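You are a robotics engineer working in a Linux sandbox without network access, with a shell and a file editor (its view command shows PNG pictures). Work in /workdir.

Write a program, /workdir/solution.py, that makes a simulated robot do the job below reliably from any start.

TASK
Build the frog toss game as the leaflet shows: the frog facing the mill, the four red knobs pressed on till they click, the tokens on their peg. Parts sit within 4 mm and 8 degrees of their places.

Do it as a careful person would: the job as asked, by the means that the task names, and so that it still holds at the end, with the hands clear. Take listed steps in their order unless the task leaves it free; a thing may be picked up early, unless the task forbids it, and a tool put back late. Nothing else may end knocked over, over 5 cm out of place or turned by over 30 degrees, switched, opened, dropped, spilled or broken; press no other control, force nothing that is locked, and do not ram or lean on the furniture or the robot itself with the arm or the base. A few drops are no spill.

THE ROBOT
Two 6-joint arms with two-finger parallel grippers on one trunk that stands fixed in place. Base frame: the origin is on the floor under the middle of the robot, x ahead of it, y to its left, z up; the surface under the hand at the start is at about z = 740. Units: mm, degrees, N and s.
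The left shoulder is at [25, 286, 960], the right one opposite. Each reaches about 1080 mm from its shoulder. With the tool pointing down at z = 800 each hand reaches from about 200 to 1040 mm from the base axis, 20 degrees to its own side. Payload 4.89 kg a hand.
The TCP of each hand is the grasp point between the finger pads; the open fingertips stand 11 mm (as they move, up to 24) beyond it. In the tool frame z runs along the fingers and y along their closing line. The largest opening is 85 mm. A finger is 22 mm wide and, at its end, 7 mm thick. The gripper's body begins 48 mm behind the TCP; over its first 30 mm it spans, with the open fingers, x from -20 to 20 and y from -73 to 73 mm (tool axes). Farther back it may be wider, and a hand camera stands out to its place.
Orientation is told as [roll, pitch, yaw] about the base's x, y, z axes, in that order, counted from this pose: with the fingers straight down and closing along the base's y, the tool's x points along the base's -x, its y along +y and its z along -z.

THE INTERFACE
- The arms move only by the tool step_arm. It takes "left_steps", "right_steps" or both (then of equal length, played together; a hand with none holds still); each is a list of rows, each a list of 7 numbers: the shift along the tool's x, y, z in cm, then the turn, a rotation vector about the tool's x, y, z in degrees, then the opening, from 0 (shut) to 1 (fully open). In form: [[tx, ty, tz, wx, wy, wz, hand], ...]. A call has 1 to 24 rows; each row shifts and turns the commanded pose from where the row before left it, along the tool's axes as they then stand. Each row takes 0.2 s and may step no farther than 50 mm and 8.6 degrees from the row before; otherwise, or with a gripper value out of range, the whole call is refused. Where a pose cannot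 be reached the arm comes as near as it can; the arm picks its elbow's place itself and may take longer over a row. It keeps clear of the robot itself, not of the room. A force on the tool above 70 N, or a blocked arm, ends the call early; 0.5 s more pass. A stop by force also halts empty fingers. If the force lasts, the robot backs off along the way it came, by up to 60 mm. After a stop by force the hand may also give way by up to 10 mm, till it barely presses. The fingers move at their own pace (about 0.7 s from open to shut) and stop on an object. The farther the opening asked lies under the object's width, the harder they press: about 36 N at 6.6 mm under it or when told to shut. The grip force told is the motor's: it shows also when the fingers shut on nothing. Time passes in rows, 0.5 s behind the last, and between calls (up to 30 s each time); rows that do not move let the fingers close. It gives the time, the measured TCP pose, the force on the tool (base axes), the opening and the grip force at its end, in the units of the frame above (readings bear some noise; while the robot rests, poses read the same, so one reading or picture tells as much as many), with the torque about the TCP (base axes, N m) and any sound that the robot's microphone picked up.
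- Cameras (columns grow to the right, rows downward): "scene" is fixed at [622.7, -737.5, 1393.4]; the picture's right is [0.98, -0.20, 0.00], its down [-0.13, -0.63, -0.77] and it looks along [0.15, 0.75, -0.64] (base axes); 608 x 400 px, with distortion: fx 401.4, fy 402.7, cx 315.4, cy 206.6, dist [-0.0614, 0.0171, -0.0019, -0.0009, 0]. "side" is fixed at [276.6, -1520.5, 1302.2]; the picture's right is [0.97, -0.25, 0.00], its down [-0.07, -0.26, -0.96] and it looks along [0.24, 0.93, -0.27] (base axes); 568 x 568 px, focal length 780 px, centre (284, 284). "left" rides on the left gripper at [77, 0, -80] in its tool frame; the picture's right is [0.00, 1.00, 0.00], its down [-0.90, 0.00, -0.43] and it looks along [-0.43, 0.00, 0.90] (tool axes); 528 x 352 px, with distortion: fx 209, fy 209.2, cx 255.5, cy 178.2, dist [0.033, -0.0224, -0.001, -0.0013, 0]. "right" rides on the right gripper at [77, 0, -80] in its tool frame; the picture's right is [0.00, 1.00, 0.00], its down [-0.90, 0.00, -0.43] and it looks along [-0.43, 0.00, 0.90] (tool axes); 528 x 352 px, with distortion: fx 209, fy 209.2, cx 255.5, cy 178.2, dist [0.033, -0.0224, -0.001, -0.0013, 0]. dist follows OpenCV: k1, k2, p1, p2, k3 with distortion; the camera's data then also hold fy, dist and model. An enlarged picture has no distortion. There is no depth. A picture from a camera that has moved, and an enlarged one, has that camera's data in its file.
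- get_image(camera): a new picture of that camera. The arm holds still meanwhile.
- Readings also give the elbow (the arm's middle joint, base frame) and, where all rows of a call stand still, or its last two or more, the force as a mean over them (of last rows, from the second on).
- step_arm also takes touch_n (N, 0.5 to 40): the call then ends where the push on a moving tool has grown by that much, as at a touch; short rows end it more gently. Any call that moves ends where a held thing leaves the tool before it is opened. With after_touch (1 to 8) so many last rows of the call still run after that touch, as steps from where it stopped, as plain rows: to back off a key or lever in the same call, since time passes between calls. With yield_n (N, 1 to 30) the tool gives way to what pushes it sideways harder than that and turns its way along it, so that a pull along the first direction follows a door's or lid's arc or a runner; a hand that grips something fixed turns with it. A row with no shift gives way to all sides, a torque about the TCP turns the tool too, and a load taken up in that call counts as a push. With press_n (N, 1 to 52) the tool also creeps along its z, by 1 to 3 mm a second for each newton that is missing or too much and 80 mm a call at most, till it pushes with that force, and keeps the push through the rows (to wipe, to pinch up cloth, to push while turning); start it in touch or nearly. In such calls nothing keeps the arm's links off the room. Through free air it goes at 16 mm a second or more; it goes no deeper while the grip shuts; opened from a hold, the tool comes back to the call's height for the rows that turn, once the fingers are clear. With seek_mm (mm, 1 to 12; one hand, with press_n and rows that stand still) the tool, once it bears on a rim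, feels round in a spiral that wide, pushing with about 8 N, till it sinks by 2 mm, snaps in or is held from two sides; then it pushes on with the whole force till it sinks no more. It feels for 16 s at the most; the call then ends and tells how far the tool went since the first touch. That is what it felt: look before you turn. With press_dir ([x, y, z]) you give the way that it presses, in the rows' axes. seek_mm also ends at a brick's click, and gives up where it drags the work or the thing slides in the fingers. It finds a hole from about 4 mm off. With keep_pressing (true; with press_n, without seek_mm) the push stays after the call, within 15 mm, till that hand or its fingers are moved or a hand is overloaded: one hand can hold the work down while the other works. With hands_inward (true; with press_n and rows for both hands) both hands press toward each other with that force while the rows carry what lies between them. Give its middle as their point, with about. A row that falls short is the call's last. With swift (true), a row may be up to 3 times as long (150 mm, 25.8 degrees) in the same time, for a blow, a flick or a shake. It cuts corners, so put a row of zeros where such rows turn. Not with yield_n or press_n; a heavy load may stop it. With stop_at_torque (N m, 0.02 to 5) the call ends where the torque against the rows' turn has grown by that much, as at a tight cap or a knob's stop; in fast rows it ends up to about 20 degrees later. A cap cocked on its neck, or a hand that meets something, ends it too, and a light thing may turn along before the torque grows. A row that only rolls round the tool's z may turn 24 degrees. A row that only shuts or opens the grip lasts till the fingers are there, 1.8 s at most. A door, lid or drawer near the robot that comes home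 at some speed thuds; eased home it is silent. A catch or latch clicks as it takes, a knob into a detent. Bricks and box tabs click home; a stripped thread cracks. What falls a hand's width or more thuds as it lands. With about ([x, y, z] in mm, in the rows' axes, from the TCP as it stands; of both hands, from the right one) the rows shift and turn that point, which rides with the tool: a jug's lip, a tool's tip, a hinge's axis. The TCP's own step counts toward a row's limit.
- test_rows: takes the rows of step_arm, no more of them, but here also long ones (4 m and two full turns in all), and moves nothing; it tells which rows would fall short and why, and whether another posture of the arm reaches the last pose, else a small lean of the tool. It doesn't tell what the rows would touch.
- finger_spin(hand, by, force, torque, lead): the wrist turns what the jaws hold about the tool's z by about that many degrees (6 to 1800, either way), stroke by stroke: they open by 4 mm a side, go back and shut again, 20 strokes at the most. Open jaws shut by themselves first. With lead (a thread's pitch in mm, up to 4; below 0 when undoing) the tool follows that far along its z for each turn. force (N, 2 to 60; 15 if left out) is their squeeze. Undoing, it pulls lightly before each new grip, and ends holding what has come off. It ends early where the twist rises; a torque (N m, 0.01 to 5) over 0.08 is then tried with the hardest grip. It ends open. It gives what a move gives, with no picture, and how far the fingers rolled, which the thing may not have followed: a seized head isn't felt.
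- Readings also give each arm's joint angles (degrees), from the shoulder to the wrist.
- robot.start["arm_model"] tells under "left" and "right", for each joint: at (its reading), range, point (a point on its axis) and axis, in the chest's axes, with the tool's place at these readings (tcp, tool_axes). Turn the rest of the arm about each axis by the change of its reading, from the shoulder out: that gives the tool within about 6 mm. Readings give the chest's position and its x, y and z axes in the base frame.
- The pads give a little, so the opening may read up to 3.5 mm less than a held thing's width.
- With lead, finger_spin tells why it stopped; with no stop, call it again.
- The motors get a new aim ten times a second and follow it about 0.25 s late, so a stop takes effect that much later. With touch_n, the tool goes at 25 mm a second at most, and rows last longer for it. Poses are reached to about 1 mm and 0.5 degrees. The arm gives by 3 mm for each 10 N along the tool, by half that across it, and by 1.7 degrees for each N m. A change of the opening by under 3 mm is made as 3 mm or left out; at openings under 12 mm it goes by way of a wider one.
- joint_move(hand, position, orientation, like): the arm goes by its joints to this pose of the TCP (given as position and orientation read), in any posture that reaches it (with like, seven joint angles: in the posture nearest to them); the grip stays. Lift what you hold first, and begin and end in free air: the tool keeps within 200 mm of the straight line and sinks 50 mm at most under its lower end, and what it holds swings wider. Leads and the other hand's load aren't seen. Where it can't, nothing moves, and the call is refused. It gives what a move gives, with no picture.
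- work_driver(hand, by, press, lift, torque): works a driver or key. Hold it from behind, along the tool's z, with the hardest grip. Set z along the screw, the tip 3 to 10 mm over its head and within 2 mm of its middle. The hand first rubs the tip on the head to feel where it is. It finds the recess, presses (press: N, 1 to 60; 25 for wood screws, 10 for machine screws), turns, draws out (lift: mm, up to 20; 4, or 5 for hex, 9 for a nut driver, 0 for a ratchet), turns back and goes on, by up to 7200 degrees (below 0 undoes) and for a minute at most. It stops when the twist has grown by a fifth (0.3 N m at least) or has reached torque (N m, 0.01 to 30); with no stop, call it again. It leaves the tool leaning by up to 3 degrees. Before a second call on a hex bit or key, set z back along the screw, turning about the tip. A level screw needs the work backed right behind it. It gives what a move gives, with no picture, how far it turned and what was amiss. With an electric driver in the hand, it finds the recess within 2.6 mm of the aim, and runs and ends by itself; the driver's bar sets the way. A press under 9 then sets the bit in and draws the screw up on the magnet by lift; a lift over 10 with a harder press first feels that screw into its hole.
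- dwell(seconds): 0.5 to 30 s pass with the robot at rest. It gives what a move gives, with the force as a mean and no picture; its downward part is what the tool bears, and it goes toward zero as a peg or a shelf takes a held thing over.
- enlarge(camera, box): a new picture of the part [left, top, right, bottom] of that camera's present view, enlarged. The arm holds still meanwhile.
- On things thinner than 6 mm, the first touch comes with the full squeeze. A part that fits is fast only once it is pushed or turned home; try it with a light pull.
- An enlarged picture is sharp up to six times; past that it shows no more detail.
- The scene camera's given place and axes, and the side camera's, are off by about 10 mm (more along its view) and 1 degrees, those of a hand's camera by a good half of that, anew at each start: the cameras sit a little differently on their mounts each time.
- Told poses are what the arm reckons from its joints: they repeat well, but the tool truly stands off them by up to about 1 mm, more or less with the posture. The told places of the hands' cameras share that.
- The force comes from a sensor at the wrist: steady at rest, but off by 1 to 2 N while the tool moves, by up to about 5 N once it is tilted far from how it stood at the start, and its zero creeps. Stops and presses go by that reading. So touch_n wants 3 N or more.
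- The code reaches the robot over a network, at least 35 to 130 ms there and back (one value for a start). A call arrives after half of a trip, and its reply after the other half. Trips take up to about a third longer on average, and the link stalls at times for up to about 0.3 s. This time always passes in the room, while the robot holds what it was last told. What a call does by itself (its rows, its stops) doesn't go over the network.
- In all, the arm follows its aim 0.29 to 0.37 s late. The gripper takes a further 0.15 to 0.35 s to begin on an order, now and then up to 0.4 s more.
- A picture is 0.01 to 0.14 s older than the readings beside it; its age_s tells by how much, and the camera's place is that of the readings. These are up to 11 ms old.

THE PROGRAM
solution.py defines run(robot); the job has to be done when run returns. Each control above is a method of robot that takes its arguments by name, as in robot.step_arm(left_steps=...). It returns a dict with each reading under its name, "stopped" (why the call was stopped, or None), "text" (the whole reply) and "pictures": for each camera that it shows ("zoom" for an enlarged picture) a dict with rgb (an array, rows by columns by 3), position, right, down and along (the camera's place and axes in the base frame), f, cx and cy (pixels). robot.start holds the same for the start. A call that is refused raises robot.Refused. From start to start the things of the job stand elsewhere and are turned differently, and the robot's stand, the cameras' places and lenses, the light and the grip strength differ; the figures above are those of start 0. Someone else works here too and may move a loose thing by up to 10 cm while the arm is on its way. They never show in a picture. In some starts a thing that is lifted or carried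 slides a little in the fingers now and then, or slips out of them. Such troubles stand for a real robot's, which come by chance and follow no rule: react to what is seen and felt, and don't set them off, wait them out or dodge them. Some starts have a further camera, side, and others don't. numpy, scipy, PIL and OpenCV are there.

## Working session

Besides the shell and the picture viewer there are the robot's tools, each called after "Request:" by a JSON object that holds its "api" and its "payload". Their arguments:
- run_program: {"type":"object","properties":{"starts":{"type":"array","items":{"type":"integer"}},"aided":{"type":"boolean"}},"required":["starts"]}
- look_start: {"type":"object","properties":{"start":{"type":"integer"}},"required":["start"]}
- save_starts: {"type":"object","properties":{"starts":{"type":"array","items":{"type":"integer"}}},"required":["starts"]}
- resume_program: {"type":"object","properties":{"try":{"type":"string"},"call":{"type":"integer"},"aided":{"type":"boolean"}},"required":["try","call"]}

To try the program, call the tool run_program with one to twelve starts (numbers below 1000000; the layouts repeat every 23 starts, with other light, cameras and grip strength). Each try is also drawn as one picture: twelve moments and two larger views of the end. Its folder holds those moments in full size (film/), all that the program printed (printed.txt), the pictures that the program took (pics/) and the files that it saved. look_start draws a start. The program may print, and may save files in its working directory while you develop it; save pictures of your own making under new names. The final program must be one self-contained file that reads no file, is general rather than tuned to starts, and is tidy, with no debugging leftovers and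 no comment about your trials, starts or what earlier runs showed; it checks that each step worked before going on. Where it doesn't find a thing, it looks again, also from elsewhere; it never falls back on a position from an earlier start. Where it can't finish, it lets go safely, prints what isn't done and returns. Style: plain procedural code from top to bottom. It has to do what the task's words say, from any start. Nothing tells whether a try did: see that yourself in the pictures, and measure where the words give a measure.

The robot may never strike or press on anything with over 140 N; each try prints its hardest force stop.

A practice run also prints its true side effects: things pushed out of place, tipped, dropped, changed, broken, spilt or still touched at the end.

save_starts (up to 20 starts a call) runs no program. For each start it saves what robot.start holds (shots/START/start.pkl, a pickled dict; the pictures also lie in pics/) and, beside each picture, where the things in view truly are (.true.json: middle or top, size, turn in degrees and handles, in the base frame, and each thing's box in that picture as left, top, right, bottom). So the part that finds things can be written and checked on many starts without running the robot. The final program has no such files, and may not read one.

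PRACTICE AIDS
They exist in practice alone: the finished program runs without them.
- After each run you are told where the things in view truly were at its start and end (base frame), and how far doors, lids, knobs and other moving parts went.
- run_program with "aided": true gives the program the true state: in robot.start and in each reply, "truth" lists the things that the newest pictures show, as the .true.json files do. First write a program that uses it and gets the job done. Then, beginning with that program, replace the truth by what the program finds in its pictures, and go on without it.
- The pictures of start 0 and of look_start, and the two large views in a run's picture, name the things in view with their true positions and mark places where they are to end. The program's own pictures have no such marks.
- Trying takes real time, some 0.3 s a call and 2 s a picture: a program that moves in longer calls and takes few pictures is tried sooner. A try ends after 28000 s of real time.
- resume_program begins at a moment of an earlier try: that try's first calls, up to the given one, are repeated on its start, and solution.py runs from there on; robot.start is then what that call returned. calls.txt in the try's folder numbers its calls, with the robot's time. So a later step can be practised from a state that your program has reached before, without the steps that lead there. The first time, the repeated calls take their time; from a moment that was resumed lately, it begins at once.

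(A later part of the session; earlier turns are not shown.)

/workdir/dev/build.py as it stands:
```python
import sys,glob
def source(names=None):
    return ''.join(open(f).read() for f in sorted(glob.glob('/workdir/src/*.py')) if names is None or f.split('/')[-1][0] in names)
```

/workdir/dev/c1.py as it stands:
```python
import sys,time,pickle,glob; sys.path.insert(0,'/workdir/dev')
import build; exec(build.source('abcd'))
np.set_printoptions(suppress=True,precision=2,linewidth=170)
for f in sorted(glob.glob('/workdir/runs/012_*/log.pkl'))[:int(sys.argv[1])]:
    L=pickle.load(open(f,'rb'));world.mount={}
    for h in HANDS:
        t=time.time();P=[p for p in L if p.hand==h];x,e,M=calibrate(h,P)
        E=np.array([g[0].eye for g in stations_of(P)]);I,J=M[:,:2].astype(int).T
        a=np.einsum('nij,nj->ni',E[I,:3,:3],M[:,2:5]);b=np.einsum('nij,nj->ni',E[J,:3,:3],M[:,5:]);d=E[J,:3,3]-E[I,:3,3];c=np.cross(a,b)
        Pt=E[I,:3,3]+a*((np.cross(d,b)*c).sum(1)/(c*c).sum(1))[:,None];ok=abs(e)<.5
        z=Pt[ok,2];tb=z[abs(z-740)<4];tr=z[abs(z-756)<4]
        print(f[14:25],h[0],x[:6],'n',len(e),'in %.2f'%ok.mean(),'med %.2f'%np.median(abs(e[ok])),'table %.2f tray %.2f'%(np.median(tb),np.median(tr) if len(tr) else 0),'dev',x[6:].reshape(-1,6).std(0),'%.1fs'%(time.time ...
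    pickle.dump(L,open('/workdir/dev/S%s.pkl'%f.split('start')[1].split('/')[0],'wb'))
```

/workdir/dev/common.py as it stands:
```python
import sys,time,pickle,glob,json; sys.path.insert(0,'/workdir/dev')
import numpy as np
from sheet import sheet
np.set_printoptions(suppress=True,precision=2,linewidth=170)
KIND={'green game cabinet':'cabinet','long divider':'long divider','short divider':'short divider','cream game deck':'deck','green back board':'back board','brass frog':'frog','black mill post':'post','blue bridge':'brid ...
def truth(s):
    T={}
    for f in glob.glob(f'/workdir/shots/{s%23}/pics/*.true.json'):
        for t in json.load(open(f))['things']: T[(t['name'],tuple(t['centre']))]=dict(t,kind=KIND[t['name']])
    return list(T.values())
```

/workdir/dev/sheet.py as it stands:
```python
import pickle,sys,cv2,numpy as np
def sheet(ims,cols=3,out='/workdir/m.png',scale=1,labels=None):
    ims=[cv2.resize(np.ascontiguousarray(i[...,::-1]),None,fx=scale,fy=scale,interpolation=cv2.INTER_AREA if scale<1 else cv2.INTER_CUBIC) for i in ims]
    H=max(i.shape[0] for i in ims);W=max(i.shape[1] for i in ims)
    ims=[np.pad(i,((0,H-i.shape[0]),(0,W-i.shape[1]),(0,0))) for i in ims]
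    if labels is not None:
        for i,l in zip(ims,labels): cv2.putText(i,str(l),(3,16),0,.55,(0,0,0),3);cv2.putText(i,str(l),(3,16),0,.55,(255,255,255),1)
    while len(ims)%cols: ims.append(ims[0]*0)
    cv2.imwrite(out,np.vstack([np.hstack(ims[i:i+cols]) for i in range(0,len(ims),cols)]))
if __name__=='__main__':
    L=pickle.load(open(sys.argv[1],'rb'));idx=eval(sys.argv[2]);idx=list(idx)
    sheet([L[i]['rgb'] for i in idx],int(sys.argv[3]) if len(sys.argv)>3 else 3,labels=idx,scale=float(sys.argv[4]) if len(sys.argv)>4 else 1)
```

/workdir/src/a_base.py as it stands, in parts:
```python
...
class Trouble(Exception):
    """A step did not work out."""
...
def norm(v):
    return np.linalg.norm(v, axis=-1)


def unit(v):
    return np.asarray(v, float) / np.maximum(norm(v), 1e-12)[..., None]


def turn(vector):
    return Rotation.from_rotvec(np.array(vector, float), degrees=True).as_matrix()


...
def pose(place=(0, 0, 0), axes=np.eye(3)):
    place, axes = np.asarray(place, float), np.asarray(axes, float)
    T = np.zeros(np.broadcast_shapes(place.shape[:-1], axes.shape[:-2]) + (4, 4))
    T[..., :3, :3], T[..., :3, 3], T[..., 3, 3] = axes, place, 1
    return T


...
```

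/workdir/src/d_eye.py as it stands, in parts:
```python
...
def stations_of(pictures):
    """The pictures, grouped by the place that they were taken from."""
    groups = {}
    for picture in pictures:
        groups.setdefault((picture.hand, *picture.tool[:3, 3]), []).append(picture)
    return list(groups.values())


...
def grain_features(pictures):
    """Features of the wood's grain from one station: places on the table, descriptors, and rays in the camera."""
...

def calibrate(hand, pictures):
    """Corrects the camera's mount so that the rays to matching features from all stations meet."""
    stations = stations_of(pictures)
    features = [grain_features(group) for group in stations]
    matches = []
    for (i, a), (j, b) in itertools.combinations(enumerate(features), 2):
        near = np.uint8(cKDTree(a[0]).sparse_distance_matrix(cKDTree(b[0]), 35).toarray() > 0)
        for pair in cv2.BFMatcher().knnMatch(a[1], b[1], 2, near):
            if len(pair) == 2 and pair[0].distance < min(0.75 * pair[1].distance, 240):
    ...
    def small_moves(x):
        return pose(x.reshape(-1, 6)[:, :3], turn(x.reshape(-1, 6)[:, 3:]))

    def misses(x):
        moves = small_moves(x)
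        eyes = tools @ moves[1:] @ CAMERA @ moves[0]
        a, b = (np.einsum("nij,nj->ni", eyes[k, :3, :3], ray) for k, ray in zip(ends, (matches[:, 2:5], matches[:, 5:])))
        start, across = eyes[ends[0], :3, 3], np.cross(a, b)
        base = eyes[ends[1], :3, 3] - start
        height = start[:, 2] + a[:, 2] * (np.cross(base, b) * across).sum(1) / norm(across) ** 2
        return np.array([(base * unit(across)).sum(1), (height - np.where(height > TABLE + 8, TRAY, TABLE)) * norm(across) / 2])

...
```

Request:
{"api": "run_program", "payload": {"starts": [36,37,38,39,40,42,44,45,48,57]}}

```text
start 36: the program ran to its end; ended at 62 s after 101 calls; force stops 0; side effects: none; picture: runs/012_start36/film.png
truly, at the start (base frame, mm): green game cabinet middle [741.0, 214.0, 776.0], turned 175.0 degrees; long divider middle [936.0, 443.0, 767.0], turned -91.0 degrees; short divider middle [892.0, 444.0, 767.0], turned -91.0 degrees; cream game deck middle [653.0, 567.0, 763.0], turned -94.0 degrees; green back board middle [835.0, -155.0, 790.0], turned -90.0 degrees; brass frog middle [670.0, 72.0, 758.0], turned 54.0 degrees; black mill post middle [546.0, 134.0, 762.0], turned -157.0 degrees; blue bridge middle [670.0, -355.0, 768.0], turned -63.0 degrees; black mill post middle [784.0, 9.0, 746.0], turned 133.0 degrees; blue bridge middle [772.0, 59.0, 768.0], turned 131.0 degrees; red paddle mill middle [905.0, -165.0, 754.0], turned -110.0 degrees; brass token middle [573.0, -80.0, 769.0], turned -90.0 degrees; brass token middle [573.0, -155.0, 769.0], turned -90.0 degrees; brass token middle [573.0, -230.0, 769.0], turned -90.0 degrees; red corner knob middle [895.0, -7.0, 753.0], turned -70.0 degrees; red corner knob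 middle [667.0, -313.0, 749.0], turned -115.0 degrees
truly, at the end (base frame, mm): green game cabinet middle [741.0, 214.0, 776.0], turned 175.0 degrees; long divider middle [936.0, 443.0, 767.0], turned -91.0 degrees; short divider middle [892.0, 444.0, 767.0], turned -91.0 degrees; cream game deck middle [653.0, 567.0, 763.0], turned -94.0 degrees; green back board middle [835.0, -155.0, 790.0], turned -90.0 degrees; brass frog middle [670.0, 72.0, 758.0], turned 54.0 degrees; black mill post middle [546.0, 134.0, 762.0], turned -157.0 degrees; blue bridge middle [670.0, -355.0, 768.0], turned -63.0 degrees; black mill post middle [784.0, 9.0, 746.0], turned 133.0 degrees; blue bridge middle [772.0, 59.0, 768.0], turned 131.0 degrees; red paddle mill middle [905.0, -165.0, 754.0], turned -110.0 degrees; brass token middle [573.0, -80.0, 769.0], turned -90.0 degrees; brass token middle [573.0, -155.0, 769.0], turned -90.0 degrees; brass token middle [573.0, -230.0, 769.0], turned -90.0 degrees; red corner knob middle [895.0, -7.0, 753.0], turned -70.0 degrees; red corner knob middle [667.0, -313.0, 749.0], turned -115.0 degrees

start 37: the program ran to its end; ended at 59 s after 101 calls; force stops 0; side effects: none; picture: runs/012_start37/film.png
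truly, at the start (base frame, mm): green game cabinet middle [722.0, 64.0, 776.0], turned -118.0 degrees; long divider middle [912.0, 358.0, 767.0], turned -84.0 degrees; short divider middle [869.0, 353.0, 767.0], turned -84.0 degrees; cream game deck middle [701.0, 390.0, 763.0], turned -93.0 degrees; green back board middle [865.0, -241.0, 790.0], turned -89.0 degrees; brass frog middle [1073.0, -189.0, 767.0], turned -54.0 degrees; black mill post middle [940.0, 69.0, 762.0], turned 175.0 degrees; blue bridge middle [904.0, -39.0, 768.0], turned -90.0 degrees; black mill post middle [952.0, -182.0, 762.0], turned -79.0 degrees; blue bridge middle [738.0, -472.0, 768.0], turned 68.0 degrees; red paddle mill middle [725.0, -191.0, 770.0], turned 63.0 degrees; brass token middle [602.0, -171.0, 769.0], turned -89.0 degrees; brass token middle [603.0, -246.0, 769.0], turned -89.0 degrees; brass token middle [605.0, -321.0, 769.0], turned -89.0 degrees; red corner knob middle [796.0, -457.0, 753.0], turned -74.0 degrees; red corner knob middle [849.0, -365.0, 765.0], turned 70.0 degrees
truly, at the end (base frame, mm): green game cabinet middle [722.0, 64.0, 776.0], turned -118.0 degrees; long divider middle [912.0, 358.0, 767.0], turned -84.0 degrees; short divider middle [869.0, 353.0, 767.0], turned -84.0 degrees; cream game deck middle [701.0, 390.0, 763.0], turned -93.0 degrees; green back board middle [865.0, -241.0, 790.0], turned -89.0 degrees; brass frog middle [1073.0, -189.0, 767.0], turned -54.0 degrees; black mill post middle [940.0, 69.0, 762.0], turned 175.0 degrees; blue bridge middle [904.0, -39.0, 768.0], turned -90.0 degrees; black mill post middle [952.0, -182.0, 762.0], turned -79.0 degrees; blue bridge middle [738.0, -472.0, 768.0], turned 68.0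 degrees; red paddle mill middle [725.0, -191.0, 770.0], turned 63.0 degrees; brass token middle [602.0, -171.0, 769.0], turned -89.0 degrees; brass token middle [603.0, -246.0, 769.0], turned -89.0 degrees; brass token middle [605.0, -321.0, 769.0], turned -89.0 degrees; red corner knob middle [796.0, -457.0, 753.0], turned -74.0 degrees; red corner knob middle [849.0, -365.0, 765.0], turned 70.0 degrees

start 38: the program ran to its end; ended at 61 s after 101 calls; force stops 0; side effects: none; picture: runs/012_start38/film.png
truly, at the start (base frame, mm): green game cabinet middle [780.0, 157.0, 776.0], turned -82.0 degrees; long divider middle [950.0, 449.0, 767.0], turned -107.0 degrees; short divider middle [908.0, 462.0, 767.0], turned -107.0 degrees; cream game deck middle [702.0, 492.0, 763.0], turned -88.0 degrees; green back board middle [885.0, -155.0, 790.0], turned -90.0 degrees; brass frog middle [619.0, 95.0, 767.0], turned -21.0 degrees; black mill post middle [838.0, 10.0, 746.0], turned 90.0 degrees; blue bridge middle [626.0, -338.0, 768.0], turned -27.0 degrees; black mill post middle [923.0, 25.0, 762.0], turned 75.0 degrees; blue bridge middle [822.0, -365.0, 768.0], turned 112.0 degrees; red paddle mill middle [724.0, -2.0, 754.0], turned -1.0 degrees; brass token middle [623.0, -80.0, 769.0], turned -90.0 degrees; brass token middle [623.0, -155.0, 769.0], turned -90.0 degrees; brass token middle [623.0, -230.0, 769.0], turned -90.0 degrees; red corner knob middle [961.0, -133.0, 753.0], turned -91.0 degrees; red corner knob middle [610.0, 182.0, 753.0], turned -164.0 degrees
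truly, at the end (base frame, mm): green game cabinet middle [780.0, 157.0, 776.0], turned -82.0 degrees; long divider middle [950.0, 449.0, 767.0], turned -107.0 degrees; short divider middle [908.0, 462.0, 767.0], turned -107.0 degrees; cream game deck middle [702.0, 492.0, 763.0], turned -88.0 degrees; green back board middle [885.0, -155.0, 790.0], turned -90.0 degrees; brass frog middle [619.0, 95.0, 767.0], turned -21.0 degrees; black mill post middle [838.0, 10.0, 746.0], turned 90.0 degrees; blue bridge middle [626.0, -338.0, 768.0], turned -27.0 degrees; black mill post middle [923.0, 25.0, 762.0], turned 75.0 degrees; blue bridge middle [822.0, -365.0, 768.0], turned 112.0 degrees; red paddle mill middle [724.0, -2.0, 754.0], turned -1.0 degrees; brass token middle [623.0, -80.0, 769.0], turned -90.0 degrees; brass token middle [623.0, -155.0, 769.0], turned -90.0 degrees; brass token middle [623.0, -230.0, 769.0], turned -90.0 degrees; red corner knob middle [961.0, -133.0, 753.0], turned -91.0 degrees; red corner knob middle [610.0, 182.0, 753.0], turned -164.0 degrees

start 39: the program ran to its end; ended at 69 s after 101 calls; force stops 0; side effects: none; picture: runs/012_start39/film.png
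truly, at the start (base frame, mm): green game cabinet middle [764.0, 122.0, 776.0], turned 159.0 degrees; long divider middle [984.0, 407.0, 767.0], turned -76.0 degrees; short divider middle [941.0, 397.0, 767.0], turned -76.0 degrees; cream game deck middle [743.0, 428.0, 763.0], turned -5.0 degrees; green back board middle [935.0, -205.0, 790.0], turned -90.0 degrees; brass frog middle [863.0, -205.0, 771.0], turned -90.0 degrees; black mill post middle [943.0, 43.0, 762.0], turned 129.0 degrees; blue bridge middle [781.0, -412.0, 768.0], turned 58.0 degrees; black mill post middle [902.0, -377.0, 762.0], turned 37.0 degrees; blue bridge middle [1059.0, -183.0, 768.0], turned 132.0 degrees; red paddle mill middle [1006.0, -274.0, 754.0], turned 117.0 degrees; brass token middle [673.0, -130.0, 769.0], turned -90.0 degrees; brass token middle [673.0, -205.0, 769.0], turned -90.0 degrees; brass token middle [673.0, -280.0, 769.0], turned -90.0 degrees; red corner knob middle [1004.0, -160.0, 753.0], turned -48.0 degrees; red corner knob middle [865.0, -139.0, 765.0], turned -168.0 degrees
truly, at the end (base frame, mm): green game cabinet middle [764.0, 122.0, 776.0], turned 159.0 degrees; long divider middle [984.0, 407.0, 767.0], turned -76.0 degrees; short divider middle [941.0, 397.0, 767.0], turned -76.0 degrees; cream game deck middle [743.0, 428.0, 763.0], turned -5.0 degrees; green back board middle [935.0, -205.0, 790.0], turned -90.0 degrees; brass frog middle [863.0, -205.0, 771.0], turned -90.0 degrees; black mill post middle [943.0, 43.0, 762.0], turned 129.0 degrees; blue bridge middle [781.0, -412.0, 768.0], turned 58.0 degrees; black mill post middle [902.0, -377.0, 762.0], turned 37.0 degrees; blue bridge middle [1059.0, -183.0, 768.0], turned 132.0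 degrees; red paddle mill middle [1006.0, -274.0, 754.0], turned 117.0 degrees; brass token middle [673.0, -130.0, 769.0], turned -90.0 degrees; brass token middle [673.0, -205.0, 769.0], turned -90.0 degrees; brass token middle [673.0, -280.0, 769.0], turned -90.0 degrees; red corner knob middle [1004.0, -160.0, 753.0], turned -48.0 degrees; red corner knob middle [865.0, -139.0, 765.0], turned -168.0 degrees

start 40: the program ran to its end; ended at 69 s after 101 calls; force stops 0; side effects: none; picture: runs/012_start40/film.png
truly, at the start (base frame, mm): green game cabinet middle [740.0, 188.0, 776.0], turned -2.0 degrees; long divider middle [850.0, 550.0, 767.0], turned -79.0 degrees; short divider middle [807.0, 541.0, 767.0], turned -79.0 degrees; cream game deck middle [635.0, 525.0, 763.0], turned 3.0 degrees; green back board middle [835.0, -105.0, 790.0], turned -90.0 degrees; brass frog middle [980.0, -151.0, 767.0], turned -42.0 degrees; black mill post middle [779.0, -277.0, 748.0], turned -4.0 degrees; blue bridge middle [536.0, 82.0, 768.0], turned 68.0 degrees; black mill post middle [919.0, -72.0, 762.0], turned 68.0 degrees; blue bridge middle [609.0, 59.0, 747.0], turned 1.0 degrees; red paddle mill middle [512.0, -197.0, 754.0], turned 85.0 degrees; brass token middle [573.0, -30.0, 769.0], turned -90.0 degrees; brass token middle [573.0, -105.0, 769.0], turned -90.0 degrees; brass token middle [573.0, -180.0, 769.0], turned -90.0 degrees; red corner knob middle [513.0, 37.0, 753.0], turned 122.0 degrees; red corner knob middle [615.0, -300.0, 749.0], turned -4.0 degrees
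truly, at the end (base frame, mm): green game cabinet middle [740.0, 188.0, 776.0], turned -2.0 degrees; long divider middle [850.0, 550.0, 767.0], turned -79.0 degrees; short divider middle [807.0, 541.0, 767.0], turned -79.0 degrees; cream game deck middle [635.0, 525.0, 763.0], turned 3.0 degrees; green back board middle [835.0, -105.0, 790.0], turned -90.0 degrees; brass frog middle [980.0, -151.0, 767.0], turned -42.0 degrees; black mill post middle [779.0, -277.0, 748.0], turned -4.0 degrees; blue bridge middle [536.0, 82.0, 768.0], turned 68.0 degrees; black mill post middle [919.0, -72.0, 762.0], turned 68.0 degrees; blue bridge middle [609.0, 59.0, 747.0], turned 1.0 degrees; red paddle mill middle [512.0, -197.0, 754.0], turned 85.0 degrees; brass token middle [573.0, -30.0, 769.0], turned -90.0 degrees; brass token middle [573.0, -105.0, 769.0], turned -90.0 degrees; brass token middle [573.0, -180.0, 769.0], turned -90.0 degrees; red corner knob middle [513.0, 37.0, 753.0], turned 122.0 degrees; red corner knob middle [615.0, -300.0, 749.0], turned -4.0 degrees

start 42: the program ran to its end; ended at 64 s after 101 calls; force stops 0; side effects: none; picture: runs/012_start42/film.png
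truly, at the start (base frame, mm): green game cabinet middle [659.0, 233.0, 776.0], turned -15.0 degrees; long divider middle [896.0, 472.0, 767.0], turned -96.0 degrees; short divider middle [852.0, 477.0, 767.0], turned -96.0 degrees; cream game deck middle [666.0, 594.0, 763.0], turned -94.0 degrees; green back board middle [835.0, -55.0, 790.0], turned -90.0 degrees; brass frog middle [763.0, -55.0, 771.0], turned -90.0 degrees; black mill post middle [505.0, -72.0, 762.0], turned 42.0 degrees; blue bridge middle [884.0, 237.0, 768.0], turned -117.0 degrees; black mill post middle [566.0, -241.0, 762.0], turned -3.0 degrees; blue bridge middle [796.0, -251.0, 768.0], turned 141.0 degrees; red paddle mill middle [651.0, -228.0, 754.0], turned -170.0 degrees; brass token middle [573.0, 20.0, 769.0], turned -90.0 degrees; brass token middle [573.0, -55.0, 769.0], turned -90.0 degrees; brass token middle [573.0, -130.0, 769.0], turned -90.0 degrees; red corner knob middle [672.0, -145.0, 765.0], turned -146.0 degrees; red corner knob middle [735.0, -156.0, 765.0], turned 64.0 degrees
truly, at the end (base frame, mm): green game cabinet middle [659.0, 233.0, 776.0], turned -15.0 degrees; long divider middle [896.0, 472.0, 767.0], turned -96.0 degrees; short divider middle [852.0, 477.0, 767.0], turned -96.0 degrees; cream game deck middle [666.0, 594.0, 763.0], turned -94.0 degrees; green back board middle [835.0, -55.0, 790.0], turned -90.0 degrees; brass frog middle [763.0, -55.0, 771.0], turned -90.0 degrees; black mill post middle [505.0, -72.0, 762.0], turned 42.0 degrees; blue bridge middle [884.0, 237.0, 768.0], turned -117.0 degrees; black mill post middle [566.0, -241.0, 762.0], turned -3.0 degrees; blue bridge middle [796.0, -251.0, 768.0], turned 141.0 degrees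; red paddle mill middle [651.0, -228.0, 754.0], turned -170.0 degrees; brass token middle [573.0, 20.0, 769.0], turned -90.0 degrees; brass token middle [573.0, -55.0, 769.0], turned -90.0 degrees; brass token middle [573.0, -130.0, 769.0], turned -90.0 degrees; red corner knob middle [672.0, -145.0, 765.0], turned -146.0 degrees; red corner knob middle [735.0, -156.0, 765.0], turned 64.0 degrees

start 44: the program ran to its end; ended at 60 s after 101 calls; force stops 0; side effects: none; picture: runs/012_start44/film.png
truly, at the start (base frame, mm): green game cabinet middle [811.0, 101.0, 776.0], turned 159.0 degrees; long divider middle [911.0, 390.0, 767.0], turned -110.0 degrees; short divider middle [870.0, 405.0, 767.0], turned -110.0 degrees; cream game deck middle [704.0, 440.0, 763.0], turned 90.0 degrees; green back board middle [885.0, -205.0, 790.0], turned -90.0 degrees; brass frog middle [838.0, -387.0, 760.0], turned -10.0 degrees; black mill post middle [574.0, -202.0, 762.0], turned 131.0 degrees; blue bridge middle [617.0, 25.0, 768.0], turned 63.0 degrees; black mill post middle [568.0, -148.0, 762.0], turned 36.0 degrees; blue bridge middle [672.0, -395.0, 768.0], turned 7.0 degrees; red paddle mill middle [743.0, -361.0, 762.0], turned 77.0 degrees; brass token middle [623.0, -130.0, 769.0], turned -90.0 degrees; brass token middle [623.0, -205.0, 769.0], turned -90.0 degrees; brass token middle [623.0, -280.0, 769.0], turned -90.0 degrees; red corner knob middle [935.0, -131.0, 753.0], turned 129.0 degrees; red corner knob middle [672.0, -214.0, 765.0], turned -71.0 degrees
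truly, at the end (base frame, mm): green game cabinet middle [811.0, 101.0, 776.0], turned 159.0 degrees; long divider middle [911.0, 390.0, 767.0], turned -110.0 degrees; short divider middle [870.0, 405.0, 767.0], turned -110.0 degrees; cream game deck middle [704.0, 440.0, 763.0], turned 90.0 degrees; green back board middle [885.0, -205.0, 790.0], turned -90.0 degrees; brass frog middle [838.0, -387.0, 760.0], turned -10.0 degrees; black mill post middle [574.0, -202.0, 762.0], turned 131.0 degrees; blue bridge middle [617.0, 25.0, 768.0], turned 63.0 degrees; black mill post middle [568.0, -148.0, 762.0], turned 36.0 degrees; blue bridge middle [672.0, -395.0, 768.0], turned 7.0 degrees; red paddle mill middle [743.0, -361.0, 762.0], turned 77.0 degrees; brass token middle [623.0, -130.0, 769.0], turned -90.0 degrees; brass token middle [623.0, -205.0, 769.0], turned -90.0 degrees; brass token middle [623.0, -280.0, 769.0], turned -90.0 degrees; red corner knob middle [672.0, -214.0, 765.0], turned -71.0 degrees; red corner knob middle [585.0, -226.0, 753.0], turned 63.0 degrees

start 45: the program ran to its end; ended at 61 s after 101 calls; force stops 0; side effects: none; picture: runs/012_start45/film.png
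truly, at the start (base frame, mm): green game cabinet middle [853.0, 295.0, 776.0], turned 178.0 degrees; long divider middle [952.0, 550.0, 767.0], turned -90.0 degrees; short divider middle [908.0, 550.0, 767.0], turned -90.0 degrees; cream game deck middle [769.0, 559.0, 763.0], turned -88.0 degrees; green back board middle [935.0, -55.0, 790.0], turned -90.0 degrees; brass frog middle [908.0, -261.0, 767.0], turned 68.0 degrees; black mill post middle [1032.0, 29.0, 762.0], turned 118.0 degrees; blue bridge middle [615.0, 111.0, 768.0], turned 101.0 degrees; black mill post middle [622.0, 54.0, 762.0], turned 49.0 degrees; blue bridge middle [773.0, -265.0, 747.0], turned -179.0 degrees; red paddle mill middle [778.0, -221.0, 754.0], turned 178.0 degrees; brass token middle [673.0, 20.0, 769.0], turned -90.0 degrees; brass token middle [673.0, -55.0, 769.0], turned -90.0 degrees; brass token middle [673.0, -130.0, 769.0], turned -90.0 degrees; red corner knob middle [879.0, 91.0, 749.0], turned -105.0 degrees; red corner knob middle [692.0, 219.0, 753.0], turned 53.0 degrees
truly, at the end (base frame, mm): green game cabinet middle [853.0, 295.0, 776.0], turned 178.0 degrees; long divider middle [952.0, 550.0, 767.0], turned -90.0 degrees; short divider middle [908.0, 550.0, 767.0], turned -90.0 degrees; cream game deck middle [769.0, 559.0, 763.0], turned -88.0 degrees; green back board middle [935.0, -55.0, 790.0], turned -90.0 degrees; brass frog middle [908.0, -261.0, 767.0], turned 68.0 degrees; blue bridge middle [615.0, 111.0, 768.0], turned 101.0 degrees; black mill post middle [622.0, 54.0, 762.0], turned 49.0 degrees; blue bridge middle [773.0, -265.0, 747.0], turned -179.0 degrees; red paddle mill middle [778.0, -221.0, 754.0], turned 178.0 degrees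; brass token middle [673.0, 20.0, 769.0], turned -90.0 degrees; brass token middle [673.0, -55.0, 769.0], turned -90.0 degrees; brass token middle [673.0, -130.0, 769.0], turned -90.0 degrees; red corner knob middle [879.0, 91.0, 749.0], turned -105.0 degrees; red corner knob middle [692.0, 219.0, 753.0], turned 53.0 degrees; red corner knob middle [896.0, -40.0, 765.0], turned -19.0 degrees

start 48: the program ran to its end; ended at 67 s after 101 calls; force stops 0; side effects: none; picture: runs/012_start48/film.png
truly, at the start (base frame, mm): green game cabinet middle [796.0, 177.0, 776.0], turned 7.0 degrees; long divider middle [953.0, 435.0, 767.0], turned -84.0 degrees; short divider middle [909.0, 430.0, 767.0], turned -84.0 degrees; cream game deck middle [751.0, 481.0, 763.0], turned 97.0 degrees; green back board middle [935.0, -155.0, 790.0], turned -90.0 degrees; brass frog middle [847.0, 11.0, 767.0], turned -41.0 degrees; black mill post middle [1067.0, -105.0, 762.0], turned 42.0 degrees; blue bridge middle [968.0, -7.0, 747.0], turned -43.0 degrees; black mill post middle [866.0, -324.0, 762.0], turned -43.0 degrees; blue bridge middle [735.0, 22.0, 768.0], turned -7.0 degrees; red paddle mill middle [812.0, -310.0, 762.0], turned 108.0 degrees; brass token middle [673.0, -80.0, 769.0], turned -90.0 degrees; brass token middle [673.0, -155.0, 769.0], turned -90.0 degrees; brass token middle [673.0, -230.0, 769.0], turned -90.0 degrees; red corner knob middle [901.0, -217.0, 765.0], turned -57.0 degrees; red corner knob middle [736.0, -355.0, 749.0], turned -51.0 degrees
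truly, at the end (base frame, mm): green game cabinet middle [796.0, 177.0, 776.0], turned 7.0 degrees; long divider middle [953.0, 435.0, 767.0], turned -84.0 degrees; short divider middle [909.0, 430.0, 767.0], turned -84.0 degrees; cream game deck middle [751.0, 481.0, 763.0], turned 97.0 degrees; green back board middle [935.0, -155.0, 790.0], turned -90.0 degrees; brass frog middle [847.0, 11.0, 767.0], turned -41.0 degrees; black mill post middle [1067.0, -105.0, 762.0], turned 42.0 degrees; blue bridge middle [968.0, -7.0, 747.0], turned -43.0 degrees; black mill post middle [866.0, -324.0, 762.0], turned -43.0 degrees; blue bridge middle [735.0, 22.0, 768.0], turned -7.0 degrees; red paddle mill middle [812.0, -310.0, 762.0], turned 108.0 degrees; brass token middle [673.0, -80.0, 769.0], turned -90.0 degrees; brass token middle [673.0, -155.0, 769.0], turned -90.0 degrees; brass token middle [673.0, -230.0, 769.0], turned -90.0 degrees; red corner knob middle [901.0, -217.0, 765.0], turned -57.0 degrees; red corner knob middle [736.0, -355.0, 749.0], turned -51.0 degrees

start 57: the program ran to its end; ended at 66 s after 101 calls; force stops 0; side effects: none; picture: runs/012_start57/film.png
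truly, at the start (base frame, mm): green game cabinet middle [761.0, 211.0, 776.0], turned -90.0 degrees; long divider middle [992.0, 454.0, 767.0], turned -64.0 degrees; short divider middle [953.0, 435.0, 767.0], turned -64.0 degrees; cream game deck middle [689.0, 496.0, 763.0], turned -75.0 degrees; green back board middle [877.0, -95.0, 790.0], turned -91.0 degrees; brass frog middle [999.0, -87.0, 758.0], turned -167.0 degrees; black mill post middle [897.0, 153.0, 762.0], turned -112.0 degrees; blue bridge middle [679.0, -294.0, 768.0], turned 113.0 degrees; black mill post middle [621.0, 268.0, 762.0], turned -36.0 degrees; blue bridge middle [823.0, -287.0, 768.0], turned 55.0 degrees; red paddle mill middle [694.0, -173.0, 770.0], turned -4.0 degrees; brass token middle [617.0, -13.0, 769.0], turned -91.0 degrees; brass token middle [615.0, -88.0, 769.0], turned -91.0 degrees; brass token middle [613.0, -163.0, 769.0], turned -91.0 degrees; red corner knob middle [661.0, 38.0, 765.0], turned -146.0 degrees; red corner knob middle [857.0, 78.0, 753.0], turned 89.0 degrees
truly, at the end (base frame, mm): green game cabinet middle [761.0, 211.0, 776.0], turned -90.0 degrees; long divider middle [992.0, 454.0, 767.0], turned -64.0 degrees; short divider middle [953.0, 435.0, 767.0], turned -64.0 degrees; cream game deck middle [689.0, 496.0, 763.0], turned -75.0 degrees; green back board middle [877.0, -95.0, 790.0], turned -91.0 degrees; brass frog middle [999.0, -87.0, 758.0], turned -167.0 degrees; black mill post middle [897.0, 153.0, 762.0], turned -112.0 degrees; blue bridge middle [679.0, -294.0, 768.0], turned 113.0 degrees; black mill post middle [621.0, 268.0, 762.0], turned -36.0 degrees; blue bridge middle [823.0, -287.0, 768.0], turned 55.0 degrees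; red paddle mill middle [694.0, -173.0, 770.0], turned -4.0 degrees; brass token middle [617.0, -13.0, 769.0], turned -91.0 degrees; brass token middle [615.0, -88.0, 769.0], turned -91.0 degrees; brass token middle [613.0, -163.0, 769.0], turned -91.0 degrees; red corner knob middle [661.0, 38.0, 765.0], turned -146.0 degrees; red corner knob middle [857.0, 78.0, 753.0], turned 89.0 degrees
```

```bash
cd /workdir; sed -i 's/01\[01\]_/012_/' dev/c1.py; python dev/c1.py 13 | cut -c1-150
```

```text
012_start36 l [ 0.48 -1.45  0.11 -0.01  0.19  0.27] n 2571 in 0.51 med 0.16 table 739.97 tray 756.00 dev [0.1  0.11 0.13 0.02 0.01 0.01] 4.9s
012_start36 r [ 2.85 -3.   -2.48  0.29  0.59 -0.04] n 3491 in 0.47 med 0.18 table 740.16 tray 755.98 dev [0.07 0.14 0.06 0.01 0.01 0.01] 5.4s
012_start37 l [ 0.21  1.51 -2.89  0.07  0.31 -0.37] n 1361 in 0.35 med 0.16 table 740.89 tray 753.15 dev [0.11 0.16 0.22 0.01 0.   0.02] 4.3s
012_start37 r [ -3.81  -2.31 -10.28  -0.58   0.19   0.09] n 2468 in 0.47 med 0.17 table 740.04 tray 755.98 dev [0.14 0.13 0.1  0.01 0.01 0.02] 4.8s
012_start38 l [-6.36  4.87  0.12  0.65 -0.19 -0.16] n 3098 in 0.54 med 0.15 table 740.02 tray 755.99 dev [0.18 0.08 0.15 0.01 0.01 0.02] 5.2s
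012_start38 r [ -0.15  -4.06 -10.9   -0.06   0.02   0.1 ] n 3059 in 0.51 med 0.16 table 740.06 tray 755.96 dev [0.14 0.14 0.31 0.01 0.02 0.03] 5.5s
012_start39 l [ 0.86 -0.12  8.14  0.72  0.46  0.26] n 2871 in 0.58 med 0.14 table 739.96 tray 756.03 dev [0.14 0.12 0.11 0.01 0.01 0.01] 5.5s
012_start39 r [-2.41  0.99 11.83 -0.13 -0.13  0.11] n 3900 in 0.62 med 0.12 table 740.07 tray 755.98 dev [0.14 0.04 0.18 0.02 0.02 0.02] 6.0s
012_start40 l [  4.25  -0.04 -14.06   0.13  -0.19  -0.05] n 1288 in 0.37 med 0.18 table 740.07 tray 755.84 dev [0.09 0.12 0.13 0.01 0.01 0.01] 4.6s
012_start40 r [-8.3  -6.    5.55 -0.73 -0.24 -0.18] n 4693 in 0.63 med 0.14 table 740.02 tray 755.98 dev [0.05 0.07 0.11 0.01 0.01 0.01] 6.4s
012_start42 l [ 2.28 -5.03 -0.22 -0.08  0.06  0.42] n 1411 in 0.34 med 0.17 table 739.92 tray 755.96 dev [0.13 0.09 0.15 0.01 0.01 0.01] 4.8s
012_start42 r [ 2.14 -1.53  1.83 -0.14 -0.29 -0.24] n 2527 in 0.39 med 0.18 table 740.03 tray 755.98 dev [0.13 0.12 0.19 0.01 0.01 0.01] 5.3s
012_start44 l [ 2.62  0.38  3.93  0.19 -0.03  0.39] n 3292 in 0.56 med 0.15 table 740.09 tray 755.77 dev [0.14 0.1  0.05 0.01 0.01 0.02] 5.3s
012_start44 r [ 0.8   0.71 -4.25  0.41  0.47 -0.18] n 4883 in 0.69 med 0.12 table 740.01 tray 756.00 dev [0.15 0.14 0.24 0.02 0.02 0.01] 7.8s
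012_start45 l [ 7.22 -4.43  1.69  0.14 -0.54  0.11] n 3074 in 0.60 med 0.14 table 740.06 tray 755.96 dev [0.12 0.06 0.18 0.01 0.01 0.02] 5.7s
012_start45 r [ 3.54 -2.    3.09  0.11  0.19  0.28] n 3063 in 0.48 med 0.17 table 739.90 tray 756.01 dev [0.24 0.15 0.21 0.01 0.02 0.01] 5.8s
012_start48 l [-2.01  6.89  0.25 -0.38 -0.06  0.29] n 2176 in 0.48 med 0.17 table 740.16 tray 755.76 dev [0.12 0.07 0.08 0.01 0.01 0.02] 5.0s
012_start48 r [-2.47 -6.55  0.7   0.41  0.05 -0.23] n 2773 in 0.51 med 0.16 table 740.08 tray 755.99 dev [0.08 0.06 0.17 0.01 0.01 0.01] 5.6s
012_start57 l [-2.09  0.61  8.33 -0.46  1.05  0.44] n 1703 in 0.26 med 0.20 table 740.04 tray 755.90 dev [0.21 0.09 0.14 0.01 0.01 0.01] 4.6s
012_start57 r [ 3.13  0.14 -5.44 -0.24 -0.38  0.53] n 2665 in 0.44 med 0.18 table 739.88 tray 756.06 dev [0.03 0.13 0.2  0.02 0.01 0.01] 5.3s
```

```bash
cd /workdir/dev; cat > c7.py <<'E'
from common import *
import build; src=build.source('abcd')
src=src.replace("    moves = small_moves(x)\n    world.mount","        print(scale,x[:6],(abs(misses(x)[0])<.5).sum(),(abs(misses(x))<.5).all(0).sum())\n    moves = small_moves(x)\n    world.mount")
exec(src)
for s in (37,57):
    L=pickle.load(open(f'../runs/012_start{s}/log.pkl','rb'));world.mount={}
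    x,e,M=calibrate('left',[p for p in L if p.hand=='left'])
    A=np.zeros((7,7),int)
    for (i,j),r in zip(M[:,:2].astype(int),e): A[i,j]+=1;A[j,i]+=abs(r)<.5
    print(A)
E
python c7.py
```

```text
8 [ 0.23  0.93 -1.91  0.09  0.29 -0.4 ] 398 185
4 [ 0.27  0.78 -2.1   0.08  0.32 -0.44] 432 196
2 [ 0.25  0.54 -2.01  0.07  0.32 -0.42] 450 192
1.5 [ 0.21  1.34 -2.8   0.07  0.31 -0.39] 464 234
1 [ 0.2   1.62 -3.05  0.08  0.31 -0.37] 479 245
0.6 [ 0.2   1.68 -3.09  0.08  0.31 -0.37] 484 255
0.4 [ 0.21  1.62 -3.01  0.08  0.31 -0.37] 485 255
0.3 [ 0.21  1.51 -2.89  0.07  0.31 -0.37] 483 243
[[  0 114  71  67  28  40  72]
 [ 46   0 169 108  52  24 106]
 [ 34  68   0  67  42  31 104]
 [ 17  26  20   0  90  84  21]
 [  8   9  10  34   0  33  25]
 [ 15  11  15  23  12   0  13]
 [ 37  45  35   8   6   4   0]]
8 [ 0.1   0.55  2.73 -0.23  0.28  0.3 ] 107 16
4 [-0.38 -0.18  6.46 -0.28  0.56  0.35] 158 35
2 [-0.81 -0.25  7.52 -0.34  0.71  0.37] 185 45
1.5 [-1.2   0.37  7.64 -0.39  0.82  0.41] 241 97
1 [-1.7   0.64  7.87 -0.42  0.93  0.44] 313 209
0.6 [-1.9   0.71  8.13 -0.44  0.99  0.44] 384 303
0.4 [-1.99  0.66  8.3  -0.45  1.02  0.44] 413 342
0.3 [-2.09  0.61  8.33 -0.46  1.05  0.44] 440 371
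[[  0 132  25 116  92 154  90]
 [ 49   0 115 130  19   6 148]
 [  5  17   0  45  13  41  98]
 [ 39  29  12   0 116 159  19]
 [ 50   5   1  48   0 137  32]
 [ 15   0   6  37   7   0  16]
 [ 50  51  15   2   2   0   0]]
```

```bash
cd /workdir; python - <<'E'
s=open('src/d_eye.py').read()
a=s.index("def calibrate(");
s=s[:a]+'''def matching_rays(a, b):
    """Pairs of rays to the same features from two stations. A match counts if those around it agree."""
    near = np.uint8(cKDTree(a[0]).sparse_distance_matrix(cKDTree(b[0]), 35).toarray() > 0)
    pairs = np.array([(p[0].queryIdx, p[0].trainIdx) for p in cv2.BFMatcher().knnMatch(a[1], b[1], 2, near)
                      if len(p) == 2 and p[0].distance < min(0.85 * p[1].distance, 280)], int).reshape(-1, 2)
    motion = np.c_[a[0][pairs[:, 0]] / 50, b[0][pairs[:, 1]] - a[0][pairs[:, 0]]]
    pairs = pairs[cKDTree(motion).query_ball_point(motion, 1.2, return_length=True) > 3][:]
    pairs = pairs[::len(pairs) // 150 + 1]
    return np.c_[a[2][pairs[:, 0]], b[2][pairs[:, 1]]]


def calibrate(hand, pictures):
    """Corrects the camera's mount so that the rays to matching features from all stations meet on table or tray."""
    stations = stations_of(pictures)
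    features = [grain_features(group) for group in stations]
    matches = np.array([(i, j, *rays) for (i, a), (j, b) in itertools.combinations(enumerate(features), 2)
                        for rays in matching_rays(a, b)])
    if len(matches) < 60:
        raise Trouble("too little grain in view to check the %s camera" % hand)
    ends = matches[:, :2].astype(int).T
    tools = np.array([group[0].tool for group in stations])

    def small_moves(x):
        return pose(x.reshape(-1, 6)[:, :3], turn(x.reshape(-1, 6)[:, 3:]))

    def misses(x):
        moves = small_moves(x)
        eyes = tools @ moves[1:] @ CAMERA @ moves[0]
        a, b = (np.einsum("nij,nj->ni", eyes[k, :3, :3], ray) for k, ray in zip(ends, (matches[:, 2:5], matches[:, 5:])))
        start, across = eyes[ends[0], :3, 3], np.cross(a, b)
        base = eyes[ends[1], :3, 3] - start
        height = start[:, 2] + a[:, 2] * (np.cross(base, b) * across).sum(1) / norm(across) ** 2
        return np.array([(base * unit(across)).sum(1), (height - np.where(height > TABLE + 8, TRAY, TABLE)) * norm(across) / 2])

    x = np.zeros(6 * len(stations) + 6)
    stiffness = np.r_[[0.02] * 3, [0.3] * 3, np.tile([3] * 3 + [30] * 3, len(stations))]
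    for scale in (16, 8, 4, 2, 2, 1, 1, 0.7, 0.7, 0.5, 0.5, 0.4, 0.4):
        weights = np.cumprod(1 / (1 + (misses(x) / scale) ** 2), 0) * [[1], [scale < 1]]
        x = least_squares(lambda x: np.r_[(misses(x) * weights).ravel(), x * stiffness * 0.6], x, max_nfev=3, x_scale="jac").x
    moves = small_moves(x)
    world.mount[hand] = CAMERA @ moves[0]
    for group, move in zip(stations, moves[1:]):
        for picture in group:
            picture.eye = group[0].tool @ move @ world.mount[hand]
    return x, misses(x)[0], matches
'''
open('src/d_eye.py','w').write(s)
E
cd dev; python c7.py;  python c1.py 13 | cut -c1-150
```

```text
16 [ 0.05 -0.03 -0.07  0.01  0.01  0.  ] 80 38
8 [ 0.18 -0.15 -0.3   0.03  0.02 -0.01] 182 87
4 [ 0.19  0.13 -1.58  0.05  0.21 -0.24] 213 102
2 [-0.12  0.51 -2.44  0.02  0.33 -0.34] 211 116
2 [-0.14  0.51 -2.47  0.01  0.33 -0.34] 210 116
1 [-0.1   0.59 -2.58  0.01  0.32 -0.34] 210 117
1 [-0.09  0.61 -2.6   0.01  0.32 -0.33] 210 118
0.7 [-0.06  0.99 -2.96  0.02  0.32 -0.32] 209 135
0.7 [-0.04  1.15 -3.12  0.02  0.31 -0.32] 210 140
0.5 [ 0.    1.15 -3.15  0.01  0.3  -0.31] 209 137
0.5 [ 0.03  1.16 -3.19  0.01  0.3  -0.31] 207 142
0.4 [ 0.06  1.12 -3.19  0.    0.29 -0.31] 206 139
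0.4 [ 0.09  1.09 -3.19  0.    0.29 -0.31] 207 138
[[ 0 28 12  3  0 11 23]
 [25  0 73  1  1  2 29]
 [12 49  0 12  0  5 49]
 [ 3  1  6  0  5  8  4]
 [ 0  0  0  5  0  2  6]
 [ 9  2  4  5  1  0  0]
 [22 23 34  1  5  0  0]]
16 [ 0.05  0.08  0.07 -0.01  0.01  0.01] 26 0
8 [ 0.21  0.29  0.24 -0.02  0.03  0.03] 41 0
4 [ 0.76  1.69  1.48 -0.1   0.11  0.13] 53 1
2 [-0.74  3.6   6.79 -0.25  0.72  0.51] 237 157
2 [-2.48  1.58  8.46 -0.43  1.14  0.4 ] 493 444
1 [-2.52  1.38  8.59 -0.44  1.15  0.41] 494 462
1 [-2.52  1.32  8.66 -0.45  1.15  0.41] 496 467
0.7 [-2.43  0.82  9.17 -0.44  1.14  0.41] 491 484
0.7 [-2.4   0.74  9.22 -0.44  1.14  0.41] 494 487
0.5 [-2.36  0.76  9.17 -0.44  1.13  0.41] 493 485
0.5 [-2.35  0.77  9.16 -0.44  1.13  0.41] 492 484
0.4 [-2.33  0.79  9.12 -0.44  1.13  0.41] 493 486
0.4 [-2.32  0.8   9.1  -0.44  1.13  0.41] 492 484
[[  0  19   0  18  59 110  31]
 [  5   0  56  33   0   1  89]
 [  0  39   0   2   0   5  89]
 [ 16  19   1   0  27  51   0]
 [ 55   0   0  26   0  76   0]
 [ 87   1   3  36  67   0   0]
 [ 28  58  51   0   0   0   0]]
012_start36 l [ 0.5  -1.4   0.08 -0.01  0.18  0.27] n 1145 in 0.82 med 0.15 table 739.91 tray 756.07 dev [0.08 0.08 0.13 0.01 0.01 0.01] 5.0s
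012_start36 r [ 2.86 -2.94 -2.59  0.28  0.58 -0.04] n 1931 in 0.76 med 0.17 table 740.14 tray 755.98 dev [0.08 0.13 0.06 0.01 0.   0.01] 5.6s
012_start37 l [ 0.09  1.09 -3.19  0.    0.29 -0.31] n 274 in 0.76 med 0.16 table 740.88 tray 753.43 dev [0.07 0.13 0.12 0.01 0.   0.01] 4.3s
012_start37 r [ -3.77  -2.32 -10.22  -0.58   0.17   0.11] n 1334 in 0.78 med 0.16 table 739.97 tray 756.00 dev [0.13 0.12 0.11 0.01 0.01 0.01] 4.9s
012_start38 l [-6.31  4.79  0.17  0.65 -0.2  -0.16] n 1641 in 0.82 med 0.15 table 739.98 tray 756.00 dev [0.14 0.08 0.11 0.01 0.01 0.01] 5.0s
012_start38 r [ -0.22  -4.11 -11.    -0.06   0.02   0.11] n 1710 in 0.80 med 0.15 table 740.09 tray 755.97 dev [0.15 0.13 0.26 0.01 0.01 0.02] 5.0s
012_start39 l [0.9  0.01 8.04 0.73 0.46 0.26] n 1287 in 0.85 med 0.14 table 739.95 tray 756.06 dev [0.13 0.11 0.11 0.01 0.01 0.01] 4.9s
012_start39 r [-2.44  0.96 11.78 -0.13 -0.13  0.11] n 1876 in 0.88 med 0.13 table 740.08 tray 755.96 dev [0.12 0.04 0.15 0.01 0.01 0.02] 5.4s
012_start40 l [  4.34  -0.02 -14.24   0.12  -0.19  -0.06] n 449 in 0.74 med 0.18 table 740.01 tray 755.89 dev [0.07 0.1  0.11 0.01 0.01 0.01] 4.2s
012_start40 r [-8.33 -5.96  5.5  -0.73 -0.23 -0.2 ] n 2188 in 0.85 med 0.14 table 740.06 tray 755.96 dev [0.04 0.04 0.11 0.   0.01 0.01] 5.7s
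012_start42 l [ 2.24 -4.72 -0.34 -0.04  0.05  0.43] n 410 in 0.70 med 0.19 table 739.94 tray 756.06 dev [0.1  0.06 0.13 0.01 0.01 0.  ] 4.4s
012_start42 r [ 2.02 -1.48  1.73 -0.14 -0.27 -0.25] n 1011 in 0.75 med 0.17 table 740.08 tray 755.95 dev [0.1  0.1  0.15 0.01 0.01 0.  ] 5.2s
012_start44 l [ 2.66  0.39  3.86  0.19 -0.03  0.39] n 1821 in 0.83 med 0.15 table 740.07 tray 755.81 dev [0.12 0.09 0.07 0.01 0.   0.02] 5.6s
012_start44 r [ 0.81  0.8  -4.45  0.41  0.46 -0.16] n 2205 in 0.90 med 0.12 table 739.96 tray 755.99 dev [0.11 0.09 0.23 0.01 0.01 0.01] 5.8s
012_start45 l [ 7.22 -4.41  1.64  0.14 -0.54  0.11] n 1696 in 0.83 med 0.15 table 740.07 tray 755.95 dev [0.12 0.03 0.15 0.   0.01 0.02] 5.5s
012_start45 r [ 3.54 -1.77  2.99  0.14  0.2   0.26] n 1801 in 0.76 med 0.18 table 739.87 tray 756.02 dev [0.21 0.11 0.21 0.01 0.01 0.01] 5.7s
012_start48 l [-1.91  6.79  0.35 -0.39 -0.09  0.3 ] n 1298 in 0.76 med 0.17 table 740.07 tray 755.88 dev [0.09 0.07 0.09 0.   0.01 0.01] 5.2s
012_start48 r [-2.49 -6.52  0.55  0.4   0.06 -0.24] n 1581 in 0.81 med 0.16 table 740.03 tray 756.02 dev [0.08 0.07 0.13 0.01 0.   0.01] 5.3s
012_start57 l [-2.32  0.8   9.1  -0.44  1.13  0.41] n 666 in 0.74 med 0.15 table 740.17 tray 755.98 dev [0.08 0.05 0.09 0.   0.01 0.  ] 4.6s
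012_start57 r [ 3.17  0.3  -5.46 -0.22 -0.4   0.54] n 1396 in 0.76 med 0.17 table 739.89 tray 756.06 dev [0.04 0.1  0.17 0.01 0.01 0.01] 5.1s
```

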